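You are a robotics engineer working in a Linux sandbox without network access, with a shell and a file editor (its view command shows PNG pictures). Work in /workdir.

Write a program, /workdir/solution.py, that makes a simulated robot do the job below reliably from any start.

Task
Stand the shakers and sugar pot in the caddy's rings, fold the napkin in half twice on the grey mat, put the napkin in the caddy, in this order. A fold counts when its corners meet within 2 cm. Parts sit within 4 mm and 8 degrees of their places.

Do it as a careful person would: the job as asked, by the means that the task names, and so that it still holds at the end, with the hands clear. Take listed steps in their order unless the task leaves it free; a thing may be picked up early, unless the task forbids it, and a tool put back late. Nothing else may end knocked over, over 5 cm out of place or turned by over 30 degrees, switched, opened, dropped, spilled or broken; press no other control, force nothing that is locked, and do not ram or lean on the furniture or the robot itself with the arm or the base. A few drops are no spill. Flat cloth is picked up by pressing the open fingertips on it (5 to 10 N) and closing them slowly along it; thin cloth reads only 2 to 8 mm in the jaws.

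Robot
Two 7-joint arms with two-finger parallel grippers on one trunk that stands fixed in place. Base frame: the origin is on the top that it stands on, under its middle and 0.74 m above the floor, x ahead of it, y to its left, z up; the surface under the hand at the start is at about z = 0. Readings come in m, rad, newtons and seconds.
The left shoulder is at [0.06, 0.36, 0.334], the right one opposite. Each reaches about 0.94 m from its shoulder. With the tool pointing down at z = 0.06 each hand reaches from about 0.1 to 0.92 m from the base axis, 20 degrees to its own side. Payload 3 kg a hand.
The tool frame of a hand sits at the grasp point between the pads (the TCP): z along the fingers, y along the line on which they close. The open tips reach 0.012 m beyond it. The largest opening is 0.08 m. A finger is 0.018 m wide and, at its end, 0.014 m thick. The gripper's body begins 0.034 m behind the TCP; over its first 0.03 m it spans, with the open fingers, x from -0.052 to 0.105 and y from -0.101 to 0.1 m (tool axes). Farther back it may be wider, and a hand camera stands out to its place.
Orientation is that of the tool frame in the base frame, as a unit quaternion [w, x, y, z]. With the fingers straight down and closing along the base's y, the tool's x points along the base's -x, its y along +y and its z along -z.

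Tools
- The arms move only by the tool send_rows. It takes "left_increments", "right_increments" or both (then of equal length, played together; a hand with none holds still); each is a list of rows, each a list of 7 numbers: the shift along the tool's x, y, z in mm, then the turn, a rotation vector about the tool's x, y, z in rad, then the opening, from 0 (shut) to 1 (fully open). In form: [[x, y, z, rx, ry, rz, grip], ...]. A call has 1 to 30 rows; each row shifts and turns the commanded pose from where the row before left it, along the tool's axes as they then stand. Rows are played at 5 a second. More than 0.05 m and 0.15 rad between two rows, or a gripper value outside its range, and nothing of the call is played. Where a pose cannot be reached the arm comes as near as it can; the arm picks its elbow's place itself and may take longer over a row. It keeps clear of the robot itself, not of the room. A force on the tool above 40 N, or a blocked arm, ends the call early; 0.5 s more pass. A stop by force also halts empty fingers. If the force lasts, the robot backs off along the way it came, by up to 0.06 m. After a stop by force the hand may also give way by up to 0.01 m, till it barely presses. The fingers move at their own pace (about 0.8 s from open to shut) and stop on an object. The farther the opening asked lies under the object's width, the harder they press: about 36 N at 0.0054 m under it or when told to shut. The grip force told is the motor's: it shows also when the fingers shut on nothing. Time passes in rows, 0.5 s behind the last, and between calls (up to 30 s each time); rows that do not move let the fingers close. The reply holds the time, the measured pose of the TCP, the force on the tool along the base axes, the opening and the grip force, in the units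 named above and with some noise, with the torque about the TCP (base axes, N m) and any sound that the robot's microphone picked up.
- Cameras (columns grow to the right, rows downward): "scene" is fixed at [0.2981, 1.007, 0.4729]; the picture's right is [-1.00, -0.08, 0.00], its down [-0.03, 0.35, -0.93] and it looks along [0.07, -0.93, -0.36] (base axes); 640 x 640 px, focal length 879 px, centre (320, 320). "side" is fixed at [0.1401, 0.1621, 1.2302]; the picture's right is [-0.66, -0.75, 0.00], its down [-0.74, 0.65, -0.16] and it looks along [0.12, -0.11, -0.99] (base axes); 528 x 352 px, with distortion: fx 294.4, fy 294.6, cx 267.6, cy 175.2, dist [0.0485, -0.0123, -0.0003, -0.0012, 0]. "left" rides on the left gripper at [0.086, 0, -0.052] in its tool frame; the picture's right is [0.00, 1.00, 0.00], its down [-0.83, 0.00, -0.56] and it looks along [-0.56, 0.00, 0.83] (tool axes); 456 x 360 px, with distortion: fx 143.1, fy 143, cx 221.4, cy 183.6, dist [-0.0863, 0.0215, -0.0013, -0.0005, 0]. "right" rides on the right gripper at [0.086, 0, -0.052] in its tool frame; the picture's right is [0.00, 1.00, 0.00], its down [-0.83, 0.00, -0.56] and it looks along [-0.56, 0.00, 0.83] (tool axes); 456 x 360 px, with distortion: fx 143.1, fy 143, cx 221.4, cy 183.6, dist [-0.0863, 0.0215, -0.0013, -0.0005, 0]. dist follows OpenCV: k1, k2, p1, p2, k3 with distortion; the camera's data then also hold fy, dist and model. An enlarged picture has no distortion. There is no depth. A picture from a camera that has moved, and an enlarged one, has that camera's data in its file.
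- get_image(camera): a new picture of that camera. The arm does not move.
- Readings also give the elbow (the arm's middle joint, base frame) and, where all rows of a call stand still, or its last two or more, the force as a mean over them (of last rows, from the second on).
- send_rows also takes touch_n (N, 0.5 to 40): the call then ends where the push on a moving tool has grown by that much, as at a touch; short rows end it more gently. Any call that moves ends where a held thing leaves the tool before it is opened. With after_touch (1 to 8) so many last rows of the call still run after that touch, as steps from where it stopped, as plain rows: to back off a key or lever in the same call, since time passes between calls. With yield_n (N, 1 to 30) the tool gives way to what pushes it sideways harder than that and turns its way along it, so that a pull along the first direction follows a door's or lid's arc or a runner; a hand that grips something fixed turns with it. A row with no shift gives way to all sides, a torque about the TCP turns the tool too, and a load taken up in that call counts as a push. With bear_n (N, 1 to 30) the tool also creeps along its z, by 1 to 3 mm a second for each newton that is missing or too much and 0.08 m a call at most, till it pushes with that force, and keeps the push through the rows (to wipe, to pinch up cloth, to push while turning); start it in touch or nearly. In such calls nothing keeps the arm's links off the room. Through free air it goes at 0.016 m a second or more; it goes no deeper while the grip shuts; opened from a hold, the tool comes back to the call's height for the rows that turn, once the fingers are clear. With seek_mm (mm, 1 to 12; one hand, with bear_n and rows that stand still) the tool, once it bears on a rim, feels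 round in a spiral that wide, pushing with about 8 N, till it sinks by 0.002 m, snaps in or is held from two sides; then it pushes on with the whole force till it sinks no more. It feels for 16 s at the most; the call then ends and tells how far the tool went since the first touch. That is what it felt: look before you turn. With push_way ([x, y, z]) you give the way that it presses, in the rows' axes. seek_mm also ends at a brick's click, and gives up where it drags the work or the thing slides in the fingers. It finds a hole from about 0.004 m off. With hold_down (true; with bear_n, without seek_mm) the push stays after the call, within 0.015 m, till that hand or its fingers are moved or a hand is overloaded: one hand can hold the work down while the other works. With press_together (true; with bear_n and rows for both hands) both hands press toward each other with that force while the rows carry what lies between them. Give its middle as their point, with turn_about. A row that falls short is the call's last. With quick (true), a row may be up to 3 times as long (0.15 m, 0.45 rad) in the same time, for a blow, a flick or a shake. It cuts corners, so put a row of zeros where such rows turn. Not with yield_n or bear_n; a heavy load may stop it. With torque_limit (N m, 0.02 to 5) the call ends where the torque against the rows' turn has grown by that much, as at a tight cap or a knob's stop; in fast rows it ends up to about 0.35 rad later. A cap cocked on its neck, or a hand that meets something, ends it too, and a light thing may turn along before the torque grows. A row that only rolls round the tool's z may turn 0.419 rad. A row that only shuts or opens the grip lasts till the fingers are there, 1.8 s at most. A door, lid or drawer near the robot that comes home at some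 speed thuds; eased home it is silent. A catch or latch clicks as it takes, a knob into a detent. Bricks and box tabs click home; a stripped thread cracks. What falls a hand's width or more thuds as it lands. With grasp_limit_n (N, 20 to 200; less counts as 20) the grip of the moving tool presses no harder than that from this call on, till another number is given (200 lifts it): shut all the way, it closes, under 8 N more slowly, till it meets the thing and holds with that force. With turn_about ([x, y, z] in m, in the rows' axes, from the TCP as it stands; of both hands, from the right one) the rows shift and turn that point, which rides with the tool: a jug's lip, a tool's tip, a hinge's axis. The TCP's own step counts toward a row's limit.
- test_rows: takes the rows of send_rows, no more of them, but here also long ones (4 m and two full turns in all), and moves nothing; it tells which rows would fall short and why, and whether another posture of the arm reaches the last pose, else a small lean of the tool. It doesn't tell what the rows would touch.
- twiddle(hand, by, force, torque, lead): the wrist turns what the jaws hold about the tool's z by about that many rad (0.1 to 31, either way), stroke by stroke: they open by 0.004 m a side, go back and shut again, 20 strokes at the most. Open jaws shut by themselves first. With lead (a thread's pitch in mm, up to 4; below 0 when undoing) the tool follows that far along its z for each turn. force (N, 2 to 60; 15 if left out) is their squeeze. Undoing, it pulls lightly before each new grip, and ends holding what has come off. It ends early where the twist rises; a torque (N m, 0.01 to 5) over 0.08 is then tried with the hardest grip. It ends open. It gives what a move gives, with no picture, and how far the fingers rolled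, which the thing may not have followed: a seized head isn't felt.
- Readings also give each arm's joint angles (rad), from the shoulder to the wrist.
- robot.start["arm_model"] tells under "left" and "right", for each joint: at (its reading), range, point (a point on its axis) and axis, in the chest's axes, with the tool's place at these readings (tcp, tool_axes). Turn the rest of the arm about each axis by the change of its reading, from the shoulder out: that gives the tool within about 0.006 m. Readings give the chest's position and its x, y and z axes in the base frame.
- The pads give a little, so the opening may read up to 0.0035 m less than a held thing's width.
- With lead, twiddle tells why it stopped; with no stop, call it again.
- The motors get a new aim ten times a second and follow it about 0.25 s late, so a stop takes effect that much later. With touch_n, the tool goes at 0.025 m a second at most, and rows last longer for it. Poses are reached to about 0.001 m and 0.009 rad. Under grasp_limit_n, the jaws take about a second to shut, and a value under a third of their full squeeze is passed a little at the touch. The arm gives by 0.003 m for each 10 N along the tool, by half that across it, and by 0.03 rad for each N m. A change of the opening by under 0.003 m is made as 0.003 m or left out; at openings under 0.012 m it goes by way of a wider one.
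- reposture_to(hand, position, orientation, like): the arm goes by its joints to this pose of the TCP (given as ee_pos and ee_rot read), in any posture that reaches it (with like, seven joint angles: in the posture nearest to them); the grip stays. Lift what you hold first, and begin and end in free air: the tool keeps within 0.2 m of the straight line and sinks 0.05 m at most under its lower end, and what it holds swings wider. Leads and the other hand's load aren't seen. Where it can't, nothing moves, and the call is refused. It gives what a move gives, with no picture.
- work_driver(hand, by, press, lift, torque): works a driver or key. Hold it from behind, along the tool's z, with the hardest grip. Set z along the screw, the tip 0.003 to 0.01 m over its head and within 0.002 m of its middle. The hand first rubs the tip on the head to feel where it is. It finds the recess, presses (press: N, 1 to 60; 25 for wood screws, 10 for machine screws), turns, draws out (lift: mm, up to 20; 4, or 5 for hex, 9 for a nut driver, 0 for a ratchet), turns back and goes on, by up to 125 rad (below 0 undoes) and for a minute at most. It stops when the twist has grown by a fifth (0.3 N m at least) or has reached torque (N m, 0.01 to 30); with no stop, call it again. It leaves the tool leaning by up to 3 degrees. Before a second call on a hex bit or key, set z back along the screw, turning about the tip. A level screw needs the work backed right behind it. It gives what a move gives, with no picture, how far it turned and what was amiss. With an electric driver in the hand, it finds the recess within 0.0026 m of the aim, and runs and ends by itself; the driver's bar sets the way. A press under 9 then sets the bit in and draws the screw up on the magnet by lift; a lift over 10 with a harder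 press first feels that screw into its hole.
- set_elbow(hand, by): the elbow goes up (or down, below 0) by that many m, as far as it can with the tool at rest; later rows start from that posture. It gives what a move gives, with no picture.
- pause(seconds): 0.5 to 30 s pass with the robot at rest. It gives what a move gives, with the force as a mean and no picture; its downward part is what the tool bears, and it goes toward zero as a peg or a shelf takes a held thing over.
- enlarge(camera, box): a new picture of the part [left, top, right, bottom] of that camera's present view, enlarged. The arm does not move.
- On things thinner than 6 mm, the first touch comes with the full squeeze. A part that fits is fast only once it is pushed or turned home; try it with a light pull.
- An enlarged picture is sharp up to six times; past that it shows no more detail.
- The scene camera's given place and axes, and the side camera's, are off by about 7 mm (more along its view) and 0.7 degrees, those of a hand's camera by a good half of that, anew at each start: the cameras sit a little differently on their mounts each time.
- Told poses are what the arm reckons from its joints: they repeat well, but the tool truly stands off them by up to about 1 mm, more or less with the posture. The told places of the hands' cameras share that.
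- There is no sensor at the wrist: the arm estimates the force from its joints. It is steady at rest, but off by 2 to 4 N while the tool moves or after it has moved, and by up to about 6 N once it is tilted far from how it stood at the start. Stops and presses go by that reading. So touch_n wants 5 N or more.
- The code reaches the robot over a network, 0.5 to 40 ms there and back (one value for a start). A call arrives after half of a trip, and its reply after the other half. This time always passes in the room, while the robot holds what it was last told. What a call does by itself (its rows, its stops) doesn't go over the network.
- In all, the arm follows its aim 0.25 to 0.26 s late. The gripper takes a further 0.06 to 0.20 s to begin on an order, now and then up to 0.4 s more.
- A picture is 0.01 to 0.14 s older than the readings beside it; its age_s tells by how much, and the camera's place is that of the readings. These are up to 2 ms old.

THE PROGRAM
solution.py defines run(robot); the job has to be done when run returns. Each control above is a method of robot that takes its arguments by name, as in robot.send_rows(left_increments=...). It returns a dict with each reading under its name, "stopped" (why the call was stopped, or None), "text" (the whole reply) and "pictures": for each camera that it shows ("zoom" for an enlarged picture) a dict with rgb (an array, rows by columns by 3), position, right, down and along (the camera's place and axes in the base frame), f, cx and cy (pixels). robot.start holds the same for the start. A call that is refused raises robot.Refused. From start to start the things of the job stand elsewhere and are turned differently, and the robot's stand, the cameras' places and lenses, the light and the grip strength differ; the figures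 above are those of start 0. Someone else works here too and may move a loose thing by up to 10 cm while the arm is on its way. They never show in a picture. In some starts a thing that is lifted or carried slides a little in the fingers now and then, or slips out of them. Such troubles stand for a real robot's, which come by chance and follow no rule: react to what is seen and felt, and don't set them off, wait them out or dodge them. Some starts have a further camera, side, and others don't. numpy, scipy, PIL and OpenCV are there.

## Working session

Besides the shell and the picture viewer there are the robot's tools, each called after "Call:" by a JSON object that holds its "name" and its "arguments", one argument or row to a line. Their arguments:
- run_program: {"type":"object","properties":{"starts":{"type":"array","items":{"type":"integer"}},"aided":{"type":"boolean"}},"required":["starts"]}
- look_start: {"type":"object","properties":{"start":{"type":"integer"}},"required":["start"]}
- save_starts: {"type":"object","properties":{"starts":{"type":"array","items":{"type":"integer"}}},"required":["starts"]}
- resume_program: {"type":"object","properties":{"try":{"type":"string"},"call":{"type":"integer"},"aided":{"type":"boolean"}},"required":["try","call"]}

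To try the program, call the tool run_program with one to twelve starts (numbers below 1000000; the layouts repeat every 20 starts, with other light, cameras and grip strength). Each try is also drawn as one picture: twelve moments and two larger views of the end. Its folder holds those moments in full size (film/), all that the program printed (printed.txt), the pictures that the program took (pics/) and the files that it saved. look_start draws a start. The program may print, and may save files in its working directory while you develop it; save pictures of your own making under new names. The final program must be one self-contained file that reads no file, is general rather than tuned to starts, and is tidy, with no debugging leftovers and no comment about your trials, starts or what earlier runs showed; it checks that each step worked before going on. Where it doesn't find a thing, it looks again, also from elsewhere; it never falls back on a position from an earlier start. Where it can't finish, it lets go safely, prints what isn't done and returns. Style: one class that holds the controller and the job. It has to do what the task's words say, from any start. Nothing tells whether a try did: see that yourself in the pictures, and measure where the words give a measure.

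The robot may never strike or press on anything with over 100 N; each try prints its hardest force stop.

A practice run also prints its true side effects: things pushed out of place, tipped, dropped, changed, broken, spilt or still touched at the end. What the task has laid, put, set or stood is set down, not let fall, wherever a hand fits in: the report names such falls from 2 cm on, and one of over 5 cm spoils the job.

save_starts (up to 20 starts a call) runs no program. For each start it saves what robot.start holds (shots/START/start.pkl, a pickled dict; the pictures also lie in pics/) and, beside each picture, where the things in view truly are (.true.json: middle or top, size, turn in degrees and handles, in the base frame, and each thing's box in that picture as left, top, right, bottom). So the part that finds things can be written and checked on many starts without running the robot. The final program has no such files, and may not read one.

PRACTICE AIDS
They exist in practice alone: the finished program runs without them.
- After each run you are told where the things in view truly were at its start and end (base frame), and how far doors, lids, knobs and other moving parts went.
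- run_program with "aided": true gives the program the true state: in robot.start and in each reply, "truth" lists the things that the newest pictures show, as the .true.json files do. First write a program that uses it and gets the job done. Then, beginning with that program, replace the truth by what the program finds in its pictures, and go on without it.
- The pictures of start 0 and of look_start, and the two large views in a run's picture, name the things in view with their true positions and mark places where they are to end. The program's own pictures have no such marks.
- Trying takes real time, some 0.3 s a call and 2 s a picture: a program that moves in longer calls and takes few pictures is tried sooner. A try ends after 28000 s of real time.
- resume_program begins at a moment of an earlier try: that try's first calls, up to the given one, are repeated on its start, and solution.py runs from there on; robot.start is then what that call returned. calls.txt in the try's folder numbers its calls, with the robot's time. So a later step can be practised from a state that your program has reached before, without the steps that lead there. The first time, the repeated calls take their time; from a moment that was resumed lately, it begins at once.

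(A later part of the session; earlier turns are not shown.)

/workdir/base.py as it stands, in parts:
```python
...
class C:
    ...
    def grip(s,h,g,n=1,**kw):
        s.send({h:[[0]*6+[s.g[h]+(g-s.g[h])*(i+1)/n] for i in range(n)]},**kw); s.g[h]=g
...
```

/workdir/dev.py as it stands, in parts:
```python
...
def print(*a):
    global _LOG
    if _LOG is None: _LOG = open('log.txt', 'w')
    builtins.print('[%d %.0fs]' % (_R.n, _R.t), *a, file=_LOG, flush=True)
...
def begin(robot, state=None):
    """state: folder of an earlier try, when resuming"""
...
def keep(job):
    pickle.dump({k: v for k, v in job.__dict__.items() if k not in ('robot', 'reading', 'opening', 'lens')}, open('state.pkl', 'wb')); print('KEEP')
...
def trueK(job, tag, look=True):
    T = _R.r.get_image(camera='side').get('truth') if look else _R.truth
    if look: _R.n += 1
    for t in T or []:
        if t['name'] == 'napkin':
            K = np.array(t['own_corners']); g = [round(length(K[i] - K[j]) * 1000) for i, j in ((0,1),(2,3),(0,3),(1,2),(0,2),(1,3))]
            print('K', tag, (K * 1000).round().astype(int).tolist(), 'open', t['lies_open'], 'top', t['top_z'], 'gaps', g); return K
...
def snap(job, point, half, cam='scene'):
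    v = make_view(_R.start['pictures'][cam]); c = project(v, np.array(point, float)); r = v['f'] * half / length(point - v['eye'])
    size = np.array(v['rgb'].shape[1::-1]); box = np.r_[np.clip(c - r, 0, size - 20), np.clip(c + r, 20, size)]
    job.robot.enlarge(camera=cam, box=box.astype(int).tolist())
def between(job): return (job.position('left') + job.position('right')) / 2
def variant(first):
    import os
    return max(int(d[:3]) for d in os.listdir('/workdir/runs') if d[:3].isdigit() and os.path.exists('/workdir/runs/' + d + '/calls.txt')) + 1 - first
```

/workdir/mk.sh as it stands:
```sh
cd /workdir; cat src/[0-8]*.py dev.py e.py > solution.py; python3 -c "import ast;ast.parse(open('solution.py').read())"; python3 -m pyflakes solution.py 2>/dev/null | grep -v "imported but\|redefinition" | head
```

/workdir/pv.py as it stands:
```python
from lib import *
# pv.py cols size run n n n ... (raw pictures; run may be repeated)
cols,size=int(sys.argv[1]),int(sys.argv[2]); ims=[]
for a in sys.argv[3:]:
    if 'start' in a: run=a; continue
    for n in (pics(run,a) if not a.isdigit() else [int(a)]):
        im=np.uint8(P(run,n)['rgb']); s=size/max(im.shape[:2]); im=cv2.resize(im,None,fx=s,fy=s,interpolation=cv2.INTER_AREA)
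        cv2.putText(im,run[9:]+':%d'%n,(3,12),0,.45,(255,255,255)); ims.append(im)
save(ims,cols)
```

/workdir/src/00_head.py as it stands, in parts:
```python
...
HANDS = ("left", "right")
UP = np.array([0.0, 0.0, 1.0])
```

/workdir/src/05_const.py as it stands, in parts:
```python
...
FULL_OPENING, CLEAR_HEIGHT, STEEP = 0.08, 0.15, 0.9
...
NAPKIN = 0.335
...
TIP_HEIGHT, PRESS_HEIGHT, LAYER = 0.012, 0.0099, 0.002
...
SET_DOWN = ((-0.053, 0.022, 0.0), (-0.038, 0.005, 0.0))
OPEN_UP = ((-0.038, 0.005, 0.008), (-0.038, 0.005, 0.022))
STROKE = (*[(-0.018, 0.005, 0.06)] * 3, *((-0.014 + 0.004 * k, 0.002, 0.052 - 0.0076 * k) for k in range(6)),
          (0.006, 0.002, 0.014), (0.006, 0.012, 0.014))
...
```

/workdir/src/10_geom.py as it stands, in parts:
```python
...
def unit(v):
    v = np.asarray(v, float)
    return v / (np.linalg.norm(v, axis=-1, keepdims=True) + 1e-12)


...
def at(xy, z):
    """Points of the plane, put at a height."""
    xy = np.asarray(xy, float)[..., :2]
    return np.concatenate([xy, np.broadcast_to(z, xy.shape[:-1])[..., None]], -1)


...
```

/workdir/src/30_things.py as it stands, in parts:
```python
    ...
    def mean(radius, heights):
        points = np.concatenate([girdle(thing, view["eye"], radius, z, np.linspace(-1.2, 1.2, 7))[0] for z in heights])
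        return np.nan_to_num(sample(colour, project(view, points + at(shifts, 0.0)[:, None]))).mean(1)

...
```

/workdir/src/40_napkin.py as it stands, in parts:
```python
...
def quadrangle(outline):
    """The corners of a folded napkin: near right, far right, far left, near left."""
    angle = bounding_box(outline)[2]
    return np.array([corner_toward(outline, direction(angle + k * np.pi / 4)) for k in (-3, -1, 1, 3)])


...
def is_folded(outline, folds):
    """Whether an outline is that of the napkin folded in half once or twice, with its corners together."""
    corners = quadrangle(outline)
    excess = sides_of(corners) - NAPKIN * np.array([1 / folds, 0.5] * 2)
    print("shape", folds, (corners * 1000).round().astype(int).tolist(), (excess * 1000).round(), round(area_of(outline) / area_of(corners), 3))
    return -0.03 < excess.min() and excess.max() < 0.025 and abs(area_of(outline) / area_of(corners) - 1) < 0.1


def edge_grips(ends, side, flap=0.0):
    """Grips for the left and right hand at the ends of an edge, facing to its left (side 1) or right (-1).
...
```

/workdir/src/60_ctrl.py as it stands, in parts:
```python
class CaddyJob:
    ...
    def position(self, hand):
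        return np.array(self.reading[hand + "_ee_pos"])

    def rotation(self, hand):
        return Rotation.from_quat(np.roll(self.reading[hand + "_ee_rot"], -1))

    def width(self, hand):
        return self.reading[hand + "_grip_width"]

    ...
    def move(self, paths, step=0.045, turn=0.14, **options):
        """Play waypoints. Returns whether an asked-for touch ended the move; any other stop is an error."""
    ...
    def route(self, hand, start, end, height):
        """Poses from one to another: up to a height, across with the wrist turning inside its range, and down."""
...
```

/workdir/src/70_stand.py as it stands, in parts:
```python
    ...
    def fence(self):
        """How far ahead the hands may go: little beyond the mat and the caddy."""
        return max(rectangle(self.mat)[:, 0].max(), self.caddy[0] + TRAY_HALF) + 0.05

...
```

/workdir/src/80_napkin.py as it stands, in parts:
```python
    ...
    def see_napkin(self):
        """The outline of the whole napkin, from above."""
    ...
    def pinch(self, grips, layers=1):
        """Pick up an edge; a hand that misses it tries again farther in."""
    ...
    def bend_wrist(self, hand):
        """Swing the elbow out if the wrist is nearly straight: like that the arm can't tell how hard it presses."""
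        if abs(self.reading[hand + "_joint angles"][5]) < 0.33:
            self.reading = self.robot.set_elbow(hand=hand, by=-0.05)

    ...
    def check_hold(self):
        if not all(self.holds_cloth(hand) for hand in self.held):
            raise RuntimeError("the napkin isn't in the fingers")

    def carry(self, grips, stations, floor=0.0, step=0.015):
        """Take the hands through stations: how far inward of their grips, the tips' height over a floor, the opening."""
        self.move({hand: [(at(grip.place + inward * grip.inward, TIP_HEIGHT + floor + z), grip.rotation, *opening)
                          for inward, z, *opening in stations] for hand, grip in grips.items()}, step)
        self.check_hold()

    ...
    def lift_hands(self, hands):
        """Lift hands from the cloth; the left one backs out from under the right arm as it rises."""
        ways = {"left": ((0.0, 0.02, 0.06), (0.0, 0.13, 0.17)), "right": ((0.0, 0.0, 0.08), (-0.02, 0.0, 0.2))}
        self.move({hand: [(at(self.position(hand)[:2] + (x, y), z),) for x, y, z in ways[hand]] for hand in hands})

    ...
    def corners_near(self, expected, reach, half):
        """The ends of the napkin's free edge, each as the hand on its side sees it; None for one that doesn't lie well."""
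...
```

```bash
cd /workdir; cp -r src /tmp/src_069; grep -n "K seen1" runs/069_start{7,16,3,5,9,2}/log.txt | cut -c1-50
cat > e.py <<'E'
def wide(job, grips, gap, layers, force=0.0):
    def pose(grip, part, z):
        opening, askew = part * gap, abs(grip.rotation.apply([0.007, 0.0, 0.0])[2])
        return at(grip.place - opening / 2 * grip.inward, PRESS_HEIGHT + 0.0006 * layers + askew + z - force), grip.rotation, opening
    job.move({hand: [(*p, gap) for p in job.route(hand, job.pose(hand), (pose(g, 1, 0.07)[0] - [0.015, 0, 0], g.rotation), CLEAR_HEIGHT)] for hand, g in grips.items()})
    for hand in grips: job.bend_wrist(hand)
    job.move({hand: [pose(g, 1, z) for z in (0.04, 0.03, 0.02, 0.008, 0.003, 0, 0, 0)] for hand, g in grips.items()}, grasp_limit_n=200)
    print("down", [(job.position(h)[2], job.reading[h + "_ft_force"][2]) for h in grips])
    job.move({hand: [pose(g, p, 0) for p in np.linspace(1, 0, 13)[1:]] for hand, g in grips.items()})
    print("press", [(job.position(h)[2], job.reading[h + "_ft_force"][2], job.width(h)) for h in grips])
    job.move({hand: [(job.position(hand) + z * UP,) for z in (0.006, 0.014)] for hand in grips})
    print("pinch", [(job.position(hand), job.width(hand)) for hand in grips])
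    job.held = list(grips); job.check_hold()

def fold_wide(self, corners, lip, gap, force):
    ends = np.minimum(corners[[2, 1]], [self.fence() - 0.095, np.inf])
    flap = lip + gap
    ends[0] -= 0.012 * unit(corners[2] - corners[3])
    grips = edge_grips(ends, -1, flap)
    wide(self, grips, gap, 2, force)
    trueK(self, "held")
    near, inward, place = corners[[3, 0]], grips["right"].inward, grips["right"].place
    top = place[0] - min(self.fence() - 0.11, 0.6)
    less = flap - 0.032
    self.carry(grips, ((0.0, 0.02), (top, 0.19 - less), (top + 0.025, 0.115 - less), (top + 0.06, 0.1 - less)))
    snap(self, at(between(self), 0.05), 0.14)
    expected = near - ((near - place) @ inward - top - 0.2)[:, None] * inward
    _, corner = self.corners_near(expected, 0.06, 0.11)
    if corner is None:
        raise RuntimeError("the near end of the napkin doesn't lie well")
    self.napkin = corner + (ends[0] - ends[1]) / 2 - NAPKIN / 4 * inward
    grips = edge_grips([corner + ends[0] - ends[1], corner], -1)
    f = 4 * LAYER
    self.carry(grips, ((-flap - 0.05, 0.05), (-flap - 0.015, 0.022), (-flap, 0.005)), f)
    trueK(self, "laid")
    self.held = []
    self.carry(grips, ((-flap, 0.005, 0.008), (-flap, 0.005, 0.022), (-flap, 0.006, 0.04), (-flap, 0.006, 0.04), (-flap, 0.05, 0.04)), f, 0.02)
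    trueK(self, "free"); snap(self, at(between(self), 0.03), 0.1)
    self.carry(grips, ((-flap - 0.05, 0.05, 0.0), (-flap - 0.05, 0.003, 0.0), (0.006, 0.002, 0.0), (0.006, 0.012, 0.0)), f, 0.012)
    self.lift_hands(grips)
    snap(self, at(self.napkin, 0.02), 0.12)
    self.folds = 2

V = [("069_start16", .012, .05, 0), ("069_start3", .012, .05, 0), ("069_start7", .012, .05, 0)]
@guarded
def run(robot):
    folder, *p = V[variant(70)]
    job = begin(robot, "/workdir/runs/" + folder); job.folds = 1; job.napkin = np.array([0.41, -0.18]); print(folder, p)
    fold_wide(job, quadrangle(job.see_napkin()), *p)
    o = job.see_napkin(); is_folded(o, 2); keep(job)
E
sh mk.sh; cat lg.sh kl.sh; ls runs | tail -3
```

```text
runs/069_start7/log.txt:52:[85 186s] K seen1 [[261
runs/069_start16/log.txt:43:[70 143s] K seen1 [[24
runs/069_start3/log.txt:52:[83 177s] K seen1 [[558
runs/069_start5/log.txt:44:[70 143s] K seen1 [[249
runs/069_start9/log.txt:59:[98 214s] K seen1 [[243
runs/069_start2/log.txt:44:[69 139s] K seen1 [[244
# lg.sh run [from] [n] [width] [pattern]
grep -v "   pic \|changed by as much as was asked\|   cand\|^ \|Traceback" /workdir/runs/$1/log.txt | grep "${5:-.}" | tail -n +${2:-1} | sed "s/Thing(kind=//g; s/place=array//g; s/np.float64//g; s/floor=//g; s/array//g; s/, /,/g; s/ top .*//; s/  */ /g" | cut -c1-${4:-210} | head -${3:-40}
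# kl.sh run : compact log
sh lg.sh $1 1 ${2:-40} ${3:-130} | grep -v "KEEP\|^RuntimeError\|>> attempt" | cut -d']' -f2- | sed 's/ open 0/ 0/'
069_start5
069_start7
069_start9
```

Call:
{"name": "resume_program", "arguments": {
  "try": "069_start16",
  "call": 70,
  "aided": true
}}

```text
start 16: the program ran to its end; ended at 181 s after 24 calls; force stops 0; side effects: none; picture: runs/070_start16/film.png
truly, at the start (base frame, m): shaker middle [0.283, 0.231, 0.037], turned 97.0 degrees; shaker middle [0.336, 0.282, 0.037], turned 86.0 degrees; sugar pot middle [0.38, 0.358, 0.037], turned 58.0 degrees; napkin middle [0.276, 0.108, 0.014], its own corners [[0.219, 0.187, 0.001], [0.19, 0.031, 0.001], [0.351, 0.022, 0.001], [0.353, 0.205, 0.001]], 30% lying open; grey mat top [0.4, -0.285, 0.0], turned 90.0 degrees; caddy top [0.575, 0.125, 0.005], turned 90.0 degrees; caddy middle [0.544, 0.125, 0.013], turned 90.0 degrees
truly, at the end (base frame, m): shaker middle [0.283, 0.231, 0.037], turned 97.0 degrees; shaker middle [0.336, 0.282, 0.037], turned 86.0 degrees; sugar pot middle [0.38, 0.358, 0.037], turned 58.0 degrees; napkin middle [0.49, -0.152, 0.005], its own corners [[0.419, -0.262, 0.008], [0.416, -0.253, 0.006], [0.423, -0.24, 0.004], [0.518, -0.146, 0.031]], 27% lying open; grey mat top [0.4, -0.285, 0.0], turned 90.0 degrees; caddy top [0.575, 0.125, 0.005], turned 90.0 degrees; caddy middle [0.544, 0.125, 0.013], turned 90.0 degrees
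```

Call:
{"name": "resume_program", "arguments": {
  "try": "069_start3",
  "call": 83,
  "aided": true
}}

```text
start 3: the program ran to its end; ended at 217 s after 24 calls; force stops 0; side effects: none; picture: runs/071_start3/film.png
truly, at the start (base frame, m): shaker middle [0.132, 0.166, 0.037], turned 78.0 degrees; shaker middle [0.346, 0.255, 0.037], turned 122.0 degrees; sugar pot middle [0.369, 0.358, 0.037], turned 122.0 degrees; napkin middle [0.276, 0.108, 0.014], its own corners [[0.219, 0.187, 0.001], [0.19, 0.031, 0.001], [0.351, 0.022, 0.001], [0.353, 0.205, 0.001]], 30% lying open; grey mat top [0.4, -0.285, 0.0], turned 90.0 degrees; caddy top [0.575, 0.125, 0.005], turned 90.0 degrees; caddy middle [0.544, 0.125, 0.013], turned 90.0 degrees
truly, at the end (base frame, m): shaker middle [0.132, 0.166, 0.037], turned 78.0 degrees; shaker middle [0.346, 0.255, 0.037], turned 122.0 degrees; sugar pot middle [0.369, 0.358, 0.037], turned 122.0 degrees; napkin middle [0.444, -0.174, 0.006], its own corners [[0.402, -0.259, 0.032], [0.365, -0.257, 0.005], [0.366, -0.259, 0.001], [0.42, -0.239, 0.017]], 26% lying open; grey mat top [0.4, -0.285, 0.0], turned 90.0 degrees; caddy top [0.575, 0.125, 0.005], turned 90.0 degrees; caddy middle [0.544, 0.125, 0.013], turned 90.0 degrees
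```

Call:
{"name": "resume_program", "arguments": {
  "try": "069_start7",
  "call": 85,
  "aided": true
}}

```text
start 7: the program ran to its end; ended at 225 s after 24 calls; force stops 0; side effects: none; picture: runs/072_start7/film.png
truly, at the start (base frame, m): shaker middle [0.125, 0.198, 0.037], turned 65.0 degrees; shaker middle [0.417, 0.291, 0.037], turned 123.0 degrees; sugar pot middle [0.284, 0.267, 0.037], turned 100.0 degrees; napkin middle [0.276, 0.108, 0.014], its own corners [[0.219, 0.187, 0.001], [0.19, 0.031, 0.001], [0.351, 0.022, 0.001], [0.353, 0.205, 0.001]], 30% lying open; grey mat top [0.4, -0.285, 0.0], turned 90.0 degrees; caddy top [0.575, 0.125, 0.005], turned 90.0 degrees; caddy middle [0.544, 0.125, 0.013], turned 90.0 degrees
truly, at the end (base frame, m): shaker middle [0.125, 0.198, 0.037], turned 65.0 degrees; shaker middle [0.417, 0.291, 0.037], turned 123.0 degrees; sugar pot middle [0.284, 0.267, 0.037], turned 100.0 degrees; napkin middle [0.459, -0.178, 0.006], its own corners [[0.424, -0.29, 0.01], [0.426, -0.29, 0.008], [0.503, -0.24, 0.005], [0.467, -0.253, 0.012]], 26% lying open; grey mat top [0.4, -0.285, 0.0], turned 90.0 degrees; caddy top [0.575, 0.125, 0.005], turned 90.0 degrees; caddy middle [0.544, 0.125, 0.013], turned 90.0 degrees
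```

```bash
cd /workdir; for r in $(ls runs | tail -3); do echo == $r; sh kl.sh $r 30 150; done
```

```text
== 070_start16
 069_start16 [0.012,0.05,0]
 K seen1 [[248,-266,8],[249,-257,6],[584,-239,12],[583,-234,6]] 0.51
 down [((0.0157),8.6),((0.0155),9.9)]
 press [((0.0157),10.9,0.0029),((0.0156),14.2,0.0085)]
 pinch [(([ 0.5212,-0.0927, 0.0221]),0.0027),(([ 0.5276,-0.2247, 0.0228]),0.0083)]
 K held [[255,-259,9],[256,-250,6],[537,-238,1],[538,-229,1]] 0.44
 free left [393. -92.] [(([ 390.,-105.]),(0.61))]
 free right [ 402. -256.] [(([ 422.,-255.]),(0.76))]
 K mid [[417,-257,9],[416,-248,6],[547,-235,58],[613,-130,1]] 0.3
 K laid [[417,-259,8],[416,-250,6],[491,-237,4],[565,-176,37]] 0.27
 K free [[417,-259,8],[415,-249,6],[494,-233,7],[565,-179,34]] 0.27
 K seen2 [[419,-262,8],[416,-253,6],[423,-240,4],[518,-146,31]] 0.27
 shape 2 [[416,-263],[583,-230],[551,-57],[389,-83]] [ 3. 9. -3. 15.] 0.956
== 071_start3
 069_start3 [0.012,0.05,0]
 K seen1 [[558,-285,5],[226,-255,5],[227,-258,1],[558,-269,5]] 0.5
 down [((0.0156),5.4),((0.0153),6.1)]
 press [((0.0159),10.2,0.0043),((0.0154),13.5,0.0093)]
 pinch [(([ 0.5013,-0.1343, 0.0235]),0.0029),(([ 0.4982,-0.2565, 0.023 ]),0.0078)]
 K held [[515,-269,12],[230,-251,6],[230,-255,1],[512,-269,2]] 0.43
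 free left [404. -99.] [(([ 411.,-104.]),(0.16))]
 free right [ 400. -264.] [(([ 431.,-260.]),(0.5))]
 K mid [[556,-269,73],[423,-254,5],[424,-258,1],[550,-267,54]] 0.28
 K laid [[509,-248,13],[429,-263,5],[430,-265,1],[508,-246,5]] 0.26
 K free [[502,-265,15],[429,-263,5],[430,-265,1],[505,-247,8]] 0.26
 K seen2 [[402,-259,32],[365,-257,5],[366,-259,1],[420,-239,17]] 0.26
 shape 2 [[368,-264],[529,-258],[521,-90],[358,-95]] [-6. 1. -3. 1.] 0.967
== 072_start7
 069_start7 [0.012,0.05,0]
 K seen1 [[261,-250,11],[263,-251,9],[596,-250,4],[590,-245,5]] 0.51
 down [((0.0157),6.9),((0.0152),4.6)]
 press [((0.0157),9.3,0.0065),((0.0151),8.0,0.0088)]
 pinch [(([ 0.5348,-0.098 , 0.0235]),0.0029),(([ 0.5307,-0.2231, 0.0241]),0.0029)]
 K held [[266,-245,11],[268,-247,9],[554,-240,1],[543,-233,2]] 0.43
 free left [404. -93.] [(([ 402.,-108.]),(0.39))]
 free right [ 399. -264.] [(([ 425.,-266.]),(0.66))]
 K mid [[424,-263,10],[426,-264,9],[542,-240,41],[550,-232,57]] 0.28
 K laid [[422,-265,10],[424,-267,8],[513,-257,5],[502,-250,5]] 0.25
 K free [[422,-266,10],[424,-267,8],[514,-258,5],[505,-252,6]] 0.26
 K seen2 [[424,-290,10],[426,-290,8],[503,-240,5],[467,-253,12]] 0.26
 shape 2 [[420,-297],[575,-217],[474,-72],[346,-152]] [ 6. 8. -17. -5.] 0.98
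```

```bash
cd /workdir; python3 pv.py 4 380 070_start16 snap look_from 071_start3 snap look_from 072_start7 snap look_from; grep "pic" runs/070_start16/log.txt
```

```text
[3 145s]    pic right look_from_above look
[10 161s]    pic scene fold_wide snap
[11 161s]    pic left corners_near look
[12 161s]    pic right corners_near look
[17 165s]    pic scene fold_wide snap
[20 172s]    pic scene fold_wide snap
[24 181s]    pic right look_from_above look
```

View /workdir/v/m.png

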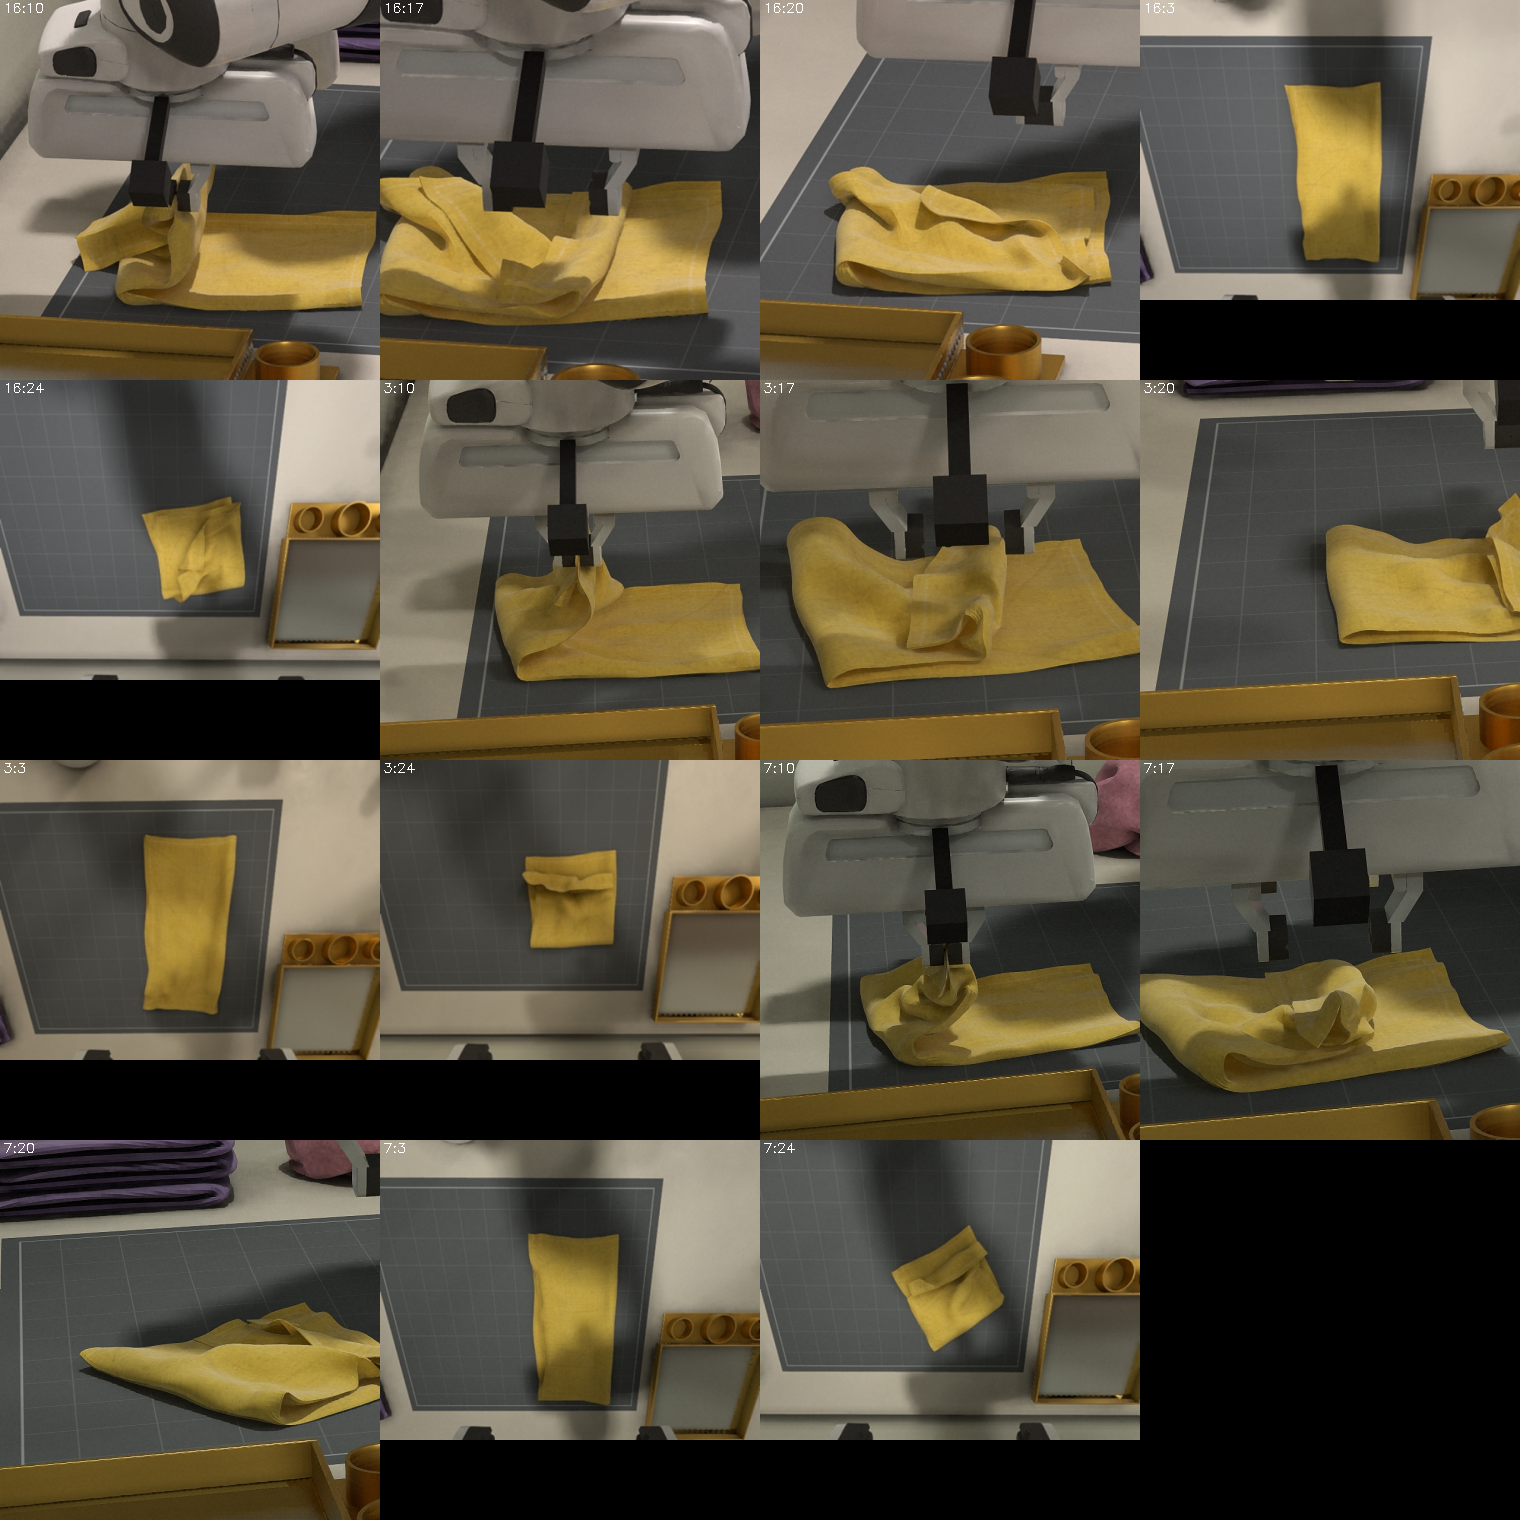

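```bash
cd /workdir
cat > f3.py <<'E'
# f3.py runs: the 2-layer pinch of fold 2 (right hand)
import sys,glob,re,ast,numpy as np
K=lambda l:np.array(ast.literal_eval(re.search(r'(\[\[.*\]\]) open',l).group(1)))
for pre in sys.argv[1:]:
  for d in sorted(glob.glob(f'/workdir/runs/{pre}*')):
    try: L=open(d+'/log.txt').read().split('\n')
    except: continue
    e=[i for i,l in enumerate(L) if 'K seen1' in l]
    if not e: continue
    S=L[e[-1]:]; K0=K(S[0]); pl=[l for l in S if '] pinch' in l]
    mid=[K(l) for l in S if 'K mid' in l]; held=[K(l) for l in S if 'K held' in l]
    if not pl or not mid: continue
    m=re.findall(r'array\(\[(.*?)\]\), ([\d.]+)',pl[0]); p=np.array([float(x) for x in m[-1][0].split(',')])*1000; w=float(m[-1][1])*1000
    o=np.argsort(K0[:,0]); a=(K0[o[2:]].mean(0)-K0[o[:2]].mean(0))[:2]; a/=np.linalg.norm(a); far=o[2:][np.argsort(-K0[o[2:],2])]
    s=d[14:].ljust(12)+' w %.1f'%w
    for i in far:
        v=(K0[i]-p)[:2]; s+=' | flap %2d margin %2d z0 %2d'%(v@a,-(v@[-a[1],a[0]]),K0[i,2])
        if held: v=(held[0][i]-p); s+=' held(%3d %3d %3d)'%(v[:2]@a,-(v[:2]@[-a[1],a[0]]),v[2]+12)
        s+=' mid z%3d'%mid[0][i,2]
    print(s)
E
python3 f3.py 03 04 05 06 07
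```

```text
050_start16  w 6.6 | flap 28 margin 12 z0 14 held(  1   7  -1) mid z 98 | flap 31 margin 21 z0  1 held(  5  11 -12) mid z 87
050_start7   w 2.1 | flap 27 margin 16 z0 15 held(  0   8  10) mid z110 | flap 21 margin 21 z0  3 held(  0   9   4) mid z104
058_start16  w 1.6 | flap 21 margin -14 z0  8 held( 20 -30 -12) mid z  2 | flap 19 margin 13 z0  5 held(  0   7  11) mid z110
059_start2   w 1.9 | flap 23 margin  7 z0 10 held(  0   0  19) mid z119 | flap 19 margin 18 z0  3 held( 17  17 -11) mid z  1
062_start3   w 1.6 | flap 26 margin 14 z0  9 held(  1  20  11) mid z110 | flap 13 margin 16 z0  7 held( 13  16  -7) mid z  7
062_start7   w 1.8 | flap 22 margin 13 z0  9 held(  0   7  11) mid z111 | flap 18 margin 14 z0  8 held( 11   9  -8) mid z  1
063_start1   w 2.3 | flap 30 margin 13 z0  9 held( -1   9   0) mid z100 | flap 29 margin 19 z0  8 held( -1  15   1) mid z101
063_start2   w 9.2 | flap 29 margin 27 z0 25 held(  4  10  18) mid z119 | flap 33 margin 22 z0 10 held(  1  12  -4) mid z 11
063_start3   w 2.1 | flap 30 margin 19 z0 13 held( -2  17   3) mid z102 | flap 28 margin 17 z0  6 held( -1   9   1) mid z100
063_start5   w 3.4 | flap 32 margin 27 z0  4 held(  0  12  -2) mid z 98 | flap 28 margin 15 z0  3 held(  1  -3   5) mid z104
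063_start7   w 1.8 | flap 34 margin 18 z0 10 held( 20   0  -3) mid z 30 | flap 36 margin 16 z0  9 held(  0  14   0) mid z 99
063_start9   w 1.9 | flap 33 margin 22 z0 13 held( -1  18  -1) mid z100 | flap 33 margin 12 z0 10 held( 21   8  -5) mid z 13
069_start16  w 1.8 | flap 22 margin 22 z0 12 held( -1  11  11) mid z111 | flap 22 margin 17 z0  6 held( 19  14  -6) mid z  6
069_start2   w 2.2 | flap 24 margin 34 z0 12 held(  4  25   3) mid z104 | flap 28 margin 17 z0  3 held( -1  14   0) mid z 99
069_start3   w 2.2 | flap 29 margin 29 z0  5 held(  0  21   2) mid z103 | flap 28 margin 13 z0  5 held(  4  -4  -1) mid z 42
069_start5   w 4.7 | flap 22 margin 36 z0 14 held(  4  18  17) mid z119 | flap 25 margin 25 z0  1 held(  0  20  -3) mid z 95
069_start7   w 2.3 | flap 25 margin 25 z0  5 held(  0   9   9) mid z109 | flap 31 margin 30 z0  4 held( -1  20   5) mid z105
069_start9   w 9.0 | flap 25 margin 33 z0 14 held( 12  19   7) mid z103 | flap 30 margin 17 z0  3 held(  2   6  -3) mid z  6
070_start16  w 8.3 | flap 55 margin 18 z0 12 held(  8  13  -9) mid z 58 | flap 54 margin 13 z0  6 held( 10   5  -9) mid z  1
071_start3   w 7.8 | flap 61 margin 24 z0  5 held( 17  11   1) mid z 73 | flap 60 margin  8 z0  5 held( 14  11  -9) mid z 54
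072_start7   w 2.9 | flap 59 margin 22 z0  5 held( 12  10 -10) mid z 57 | flap 65 margin 27 z0  4 held( 23  17 -11) mid z 41
```

```bash
cd /workdir; cat > e.py <<'E'
def fold_x(self, corners, flap, margins, pitch):
    global SHORT_MARGINS, BACK_TO_BACK
    SHORT_MARGINS, BACK_TO_BACK = margins, pitch
    ends = np.minimum(corners[[2, 1]], [self.fence() - 0.095, np.inf])
    ends[0] = ends[1] + (corners[3] - corners[0]) + (ends[0] - ends[1] - corners[3] + corners[0]) * [0.4, 1]
    grips = edge_grips(ends, -1, flap)
    self.pinch(grips, 2)
    trueK(self, "held")
    near, inward, place = corners[[3, 0]], grips["right"].inward, grips["right"].place
    top = place[0] - min(self.fence() - 0.11, 0.6)
    self.carry(grips, ((0.0, 0.02), (top, 0.19), (top + 0.025, 0.115), (top + 0.07, 0.1)))
    print("w", [self.width(h) for h in HANDS])
    expected = near - ((near - place) @ inward - top - 0.2)[:, None] * inward
    _, corner = self.corners_near(expected, 0.06, 0.11)
    if corner is None:
        raise RuntimeError("the near end of the napkin doesn't lie well")
    self.napkin = corner + (ends[0] - ends[1]) / 2 - NAPKIN / 4 * inward
    grips = edge_grips([corner + ends[0] - ends[1], corner], -1, 0.012)
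    self.carry(grips, ((-0.1, 0.075),), 4 * LAYER)
    self.carry(grips, SET_DOWN, 4 * LAYER)
    trueK(self, "laid"); self.held = []
    self.carry(grips, OPEN_UP + STROKE[:3], 4 * LAYER, 0.03)
    trueK(self, "free"); snap(self, at(between(self), 0.02), 0.08)
    self.carry(grips, STROKE[3:], 4 * LAYER, 0.03)
    self.lift_hands(grips)
    snap(self, at(self.napkin, 0.02), 0.12)
    self.folds = 2

V = [(f, .036, (.01, .038), -.2) for f in ("069_start16", "069_start3", "069_start7", "069_start9")]
@guarded
def run(robot):
    folder, *p = V[variant(73)]
    job = begin(robot, "/workdir/runs/" + folder); job.folds = 1; job.napkin = np.array([0.41, -0.18]); print(folder, p)
    fold_x(job, quadrangle(job.see_napkin()), *p)
    o = job.see_napkin(); is_folded(o, 2); keep(job)
E
sh mk.sh
```

```text
(no output)
```

Call:
{"name": "resume_program", "arguments": {
  "try": "069_start16",
  "call": 70,
  "aided": true
}}

```text
start 16: the program ran to its end; ended at 179 s after 23 calls; force stops 0; side effects: none; picture: runs/073_start16/film.png
truly, at the start (base frame, m): shaker middle [0.283, 0.231, 0.037], turned 97.0 degrees; shaker middle [0.336, 0.282, 0.037], turned 86.0 degrees; sugar pot middle [0.38, 0.358, 0.037], turned 58.0 degrees; napkin middle [0.276, 0.108, 0.014], its own corners [[0.219, 0.187, 0.001], [0.19, 0.031, 0.001], [0.351, 0.022, 0.001], [0.353, 0.205, 0.001]], 30% lying open; grey mat top [0.4, -0.285, 0.0], turned 90.0 degrees; caddy top [0.575, 0.125, 0.005], turned 90.0 degrees; caddy middle [0.544, 0.125, 0.013], turned 90.0 degrees
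truly, at the end (base frame, m): shaker middle [0.283, 0.231, 0.037], turned 97.0 degrees; shaker middle [0.336, 0.282, 0.037], turned 86.0 degrees; sugar pot middle [0.38, 0.358, 0.037], turned 58.0 degrees; napkin middle [0.465, -0.189, 0.004], its own corners [[0.385, -0.274, 0.003], [0.387, -0.264, 0.002], [0.376, -0.266, 0.007], [0.388, -0.262, 0.018]], 27% lying open; grey mat top [0.4, -0.285, 0.0], turned 90.0 degrees; caddy top [0.575, 0.125, 0.005], turned 90.0 degrees; caddy middle [0.544, 0.125, 0.013], turned 90.0 degrees
```

Call:
{"name": "resume_program", "arguments": {
  "try": "069_start3",
  "call": 83,
  "aided": true
}}

```text
start 3: the program ran to its end; ended at 212 s after 22 calls; force stops 0; side effects: none; picture: runs/074_start3/film.png
truly, at the start (base frame, m): shaker middle [0.132, 0.166, 0.037], turned 78.0 degrees; shaker middle [0.346, 0.255, 0.037], turned 122.0 degrees; sugar pot middle [0.369, 0.358, 0.037], turned 122.0 degrees; napkin middle [0.276, 0.108, 0.014], its own corners [[0.219, 0.187, 0.001], [0.19, 0.031, 0.001], [0.351, 0.022, 0.001], [0.353, 0.205, 0.001]], 30% lying open; grey mat top [0.4, -0.285, 0.0], turned 90.0 degrees; caddy top [0.575, 0.125, 0.005], turned 90.0 degrees; caddy middle [0.544, 0.125, 0.013], turned 90.0 degrees
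truly, at the end (base frame, m): shaker middle [0.132, 0.166, 0.037], turned 78.0 degrees; shaker middle [0.346, 0.255, 0.037], turned 122.0 degrees; sugar pot middle [0.369, 0.358, 0.037], turned 122.0 degrees; napkin middle [0.481, -0.216, 0.005], its own corners [[0.385, -0.284, 0.003], [0.392, -0.29, 0.004], [0.392, -0.292, 0.001], [0.406, -0.272, 0.003]], 26% lying open; grey mat top [0.4, -0.285, 0.0], turned 90.0 degrees; caddy top [0.575, 0.125, 0.005], turned 90.0 degrees
```

Call:
{"name": "resume_program", "arguments": {
  "try": "069_start7",
  "call": 85,
  "aided": true
}}

```text
start 7: the program ran to its end; ended at 225 s after 23 calls; force stops 0; side effects: none; picture: runs/075_start7/film.png
truly, at the start (base frame, m): shaker middle [0.125, 0.198, 0.037], turned 65.0 degrees; shaker middle [0.417, 0.291, 0.037], turned 123.0 degrees; sugar pot middle [0.284, 0.267, 0.037], turned 100.0 degrees; napkin middle [0.276, 0.108, 0.014], its own corners [[0.219, 0.187, 0.001], [0.19, 0.031, 0.001], [0.351, 0.022, 0.001], [0.353, 0.205, 0.001]], 30% lying open; grey mat top [0.4, -0.285, 0.0], turned 90.0 degrees; caddy top [0.575, 0.125, 0.005], turned 90.0 degrees; caddy middle [0.544, 0.125, 0.013], turned 90.0 degrees
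truly, at the end (base frame, m): shaker middle [0.125, 0.198, 0.037], turned 65.0 degrees; shaker middle [0.417, 0.291, 0.037], turned 123.0 degrees; sugar pot middle [0.284, 0.267, 0.037], turned 100.0 degrees; napkin middle [0.479, -0.177, 0.005], its own corners [[0.409, -0.265, 0.009], [0.415, -0.267, 0.007], [0.401, -0.255, 0.013], [0.394, -0.254, 0.01]], 27% lying open; grey mat top [0.4, -0.285, 0.0], turned 90.0 degrees; caddy top [0.575, 0.125, 0.005], turned 90.0 degrees
```

Call:
{"name": "resume_program", "arguments": {
  "try": "069_start9",
  "call": 98,
  "aided": true
}}

```text
start 9: the program ran to its end; ended at 251 s after 23 calls; force stops 0; side effects: none; picture: runs/076_start9/film.png
truly, at the start (base frame, m): shaker middle [0.17, 0.244, 0.037], turned 77.0 degrees; shaker middle [0.234, 0.257, 0.037], turned 87.0 degrees; sugar pot middle [0.266, 0.326, 0.037], turned 115.0 degrees; napkin middle [0.276, 0.108, 0.014], its own corners [[0.219, 0.187, 0.001], [0.19, 0.031, 0.001], [0.351, 0.022, 0.001], [0.353, 0.205, 0.001]], 30% lying open; grey mat top [0.4, -0.285, 0.0], turned 90.0 degrees; caddy top [0.575, 0.125, 0.005], turned 90.0 degrees; caddy middle [0.544, 0.125, 0.013], turned 90.0 degrees
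truly, at the end (base frame, m): shaker middle [0.17, 0.244, 0.037], turned 77.0 degrees; shaker middle [0.234, 0.257, 0.037], turned 87.0 degrees; sugar pot middle [0.266, 0.326, 0.037], turned 115.0 degrees; napkin middle [0.484, -0.19, 0.005], its own corners [[0.409, -0.281, 0.005], [0.411, -0.276, 0.004], [0.415, -0.286, 0.01], [0.416, -0.263, 0.018]], 26% lying open; grey mat top [0.4, -0.285, 0.0], turned 90.0 degrees; caddy top [0.575, 0.125, 0.005], turned 90.0 degrees
```

```bash
cd /workdir; python3 f3.py 073 074 075 076; python3 ks.py 073 074 075 076; for r in $(ls runs | tail -4); do echo == $r; sh kl.sh $r 30 150 | grep "K laid\|K free\|seen2\| w \|>>"; done; python3 pv.py 4 330 $(for r in $(ls runs | tail -4); do echo $r snap look_from; done)
```

```text
073_start16  w 2.5 | flap 25 margin 30 z0 12 held(  8  25  13) mid z113 | flap 25 margin 25 z0  6 held(  0  21   2) mid z103
074_start3   w 2.1 | flap 31 margin 38 z0  5 held(  0  31  30) mid z130 | flap 30 margin 22 z0  5 held(  0  13  10) mid z110
075_start7   w 3.1 | flap 29 margin 33 z0  5 held(  6  26   5) mid z104 | flap 35 margin 38 z0  4 held( 10  26  -6) mid z 94
076_start9   w 7.0 | flap 29 margin 41 z0 14 held( 17  30  17) mid z115 | flap 35 margin 26 z0  3 held(  5  19  -5) mid z 96
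073_start16  n0 ( -1  -9  2) (  1  -5  6) |( -2 -10  1)(-11  -2  5)(  1   2 16) 12/19 
074_start3   n0 ( -1   3  4) (  0 -16  0) |(  0  -2 -3)( -7   6 -1)( 14  18 -1) 24/24 
075_start7   n0 ( -2   1  2) ( -6   5  1) |( -6   2  2)(-21  13  3)(-14  12  6) 24/24 
076_start9   n0 ( -3  -4  1) ( -6 -15 11) |( -2  -5  1)(  4 -10  6)(  5  13 14) 23/24 
== 073_start16
 w [0.0019,0.0025]
 K laid [[409,-274,8],[410,-265,5],[448,-261,28],[439,-256,18]] 0.25
 K free [[410,-275,6],[410,-264,6],[448,-263,27],[447,-255,17]] 0.25
 K seen2 [[385,-274,3],[387,-264,2],[376,-266,7],[388,-262,18]] 0.27
== 074_start3
 w [0.0016,0.0021]
 K laid [[430,-285,44],[392,-289,5],[392,-292,1],[432,-268,25]] 0.26
 K free [[385,-284,3],[392,-290,4],[392,-292,1],[422,-273,9]] 0.26
 K seen2 [[385,-284,3],[392,-290,4],[392,-292,1],[406,-272,3]] 0.26
== 075_start7
 w [0.0086,0.0031]
 K laid [[413,-270,5],[418,-271,3],[456,-263,8],[452,-262,18]] 0.25
 K free [[413,-270,8],[418,-271,5],[428,-265,22],[417,-266,21]] 0.26
 K seen2 [[409,-265,9],[415,-267,7],[401,-255,13],[394,-254,10]] 0.27
== 076_start9
 w [0.0027,0.007]
 K laid [[410,-279,6],[413,-274,5],[462,-279,25],[453,-262,8]] 0.26
 K free [[410,-279,6],[413,-274,5],[419,-283,14],[438,-263,21]] 0.27
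 K seen2 [[409,-281,5],[411,-276,4],[415,-286,10],[416,-263,18]] 0.26
```

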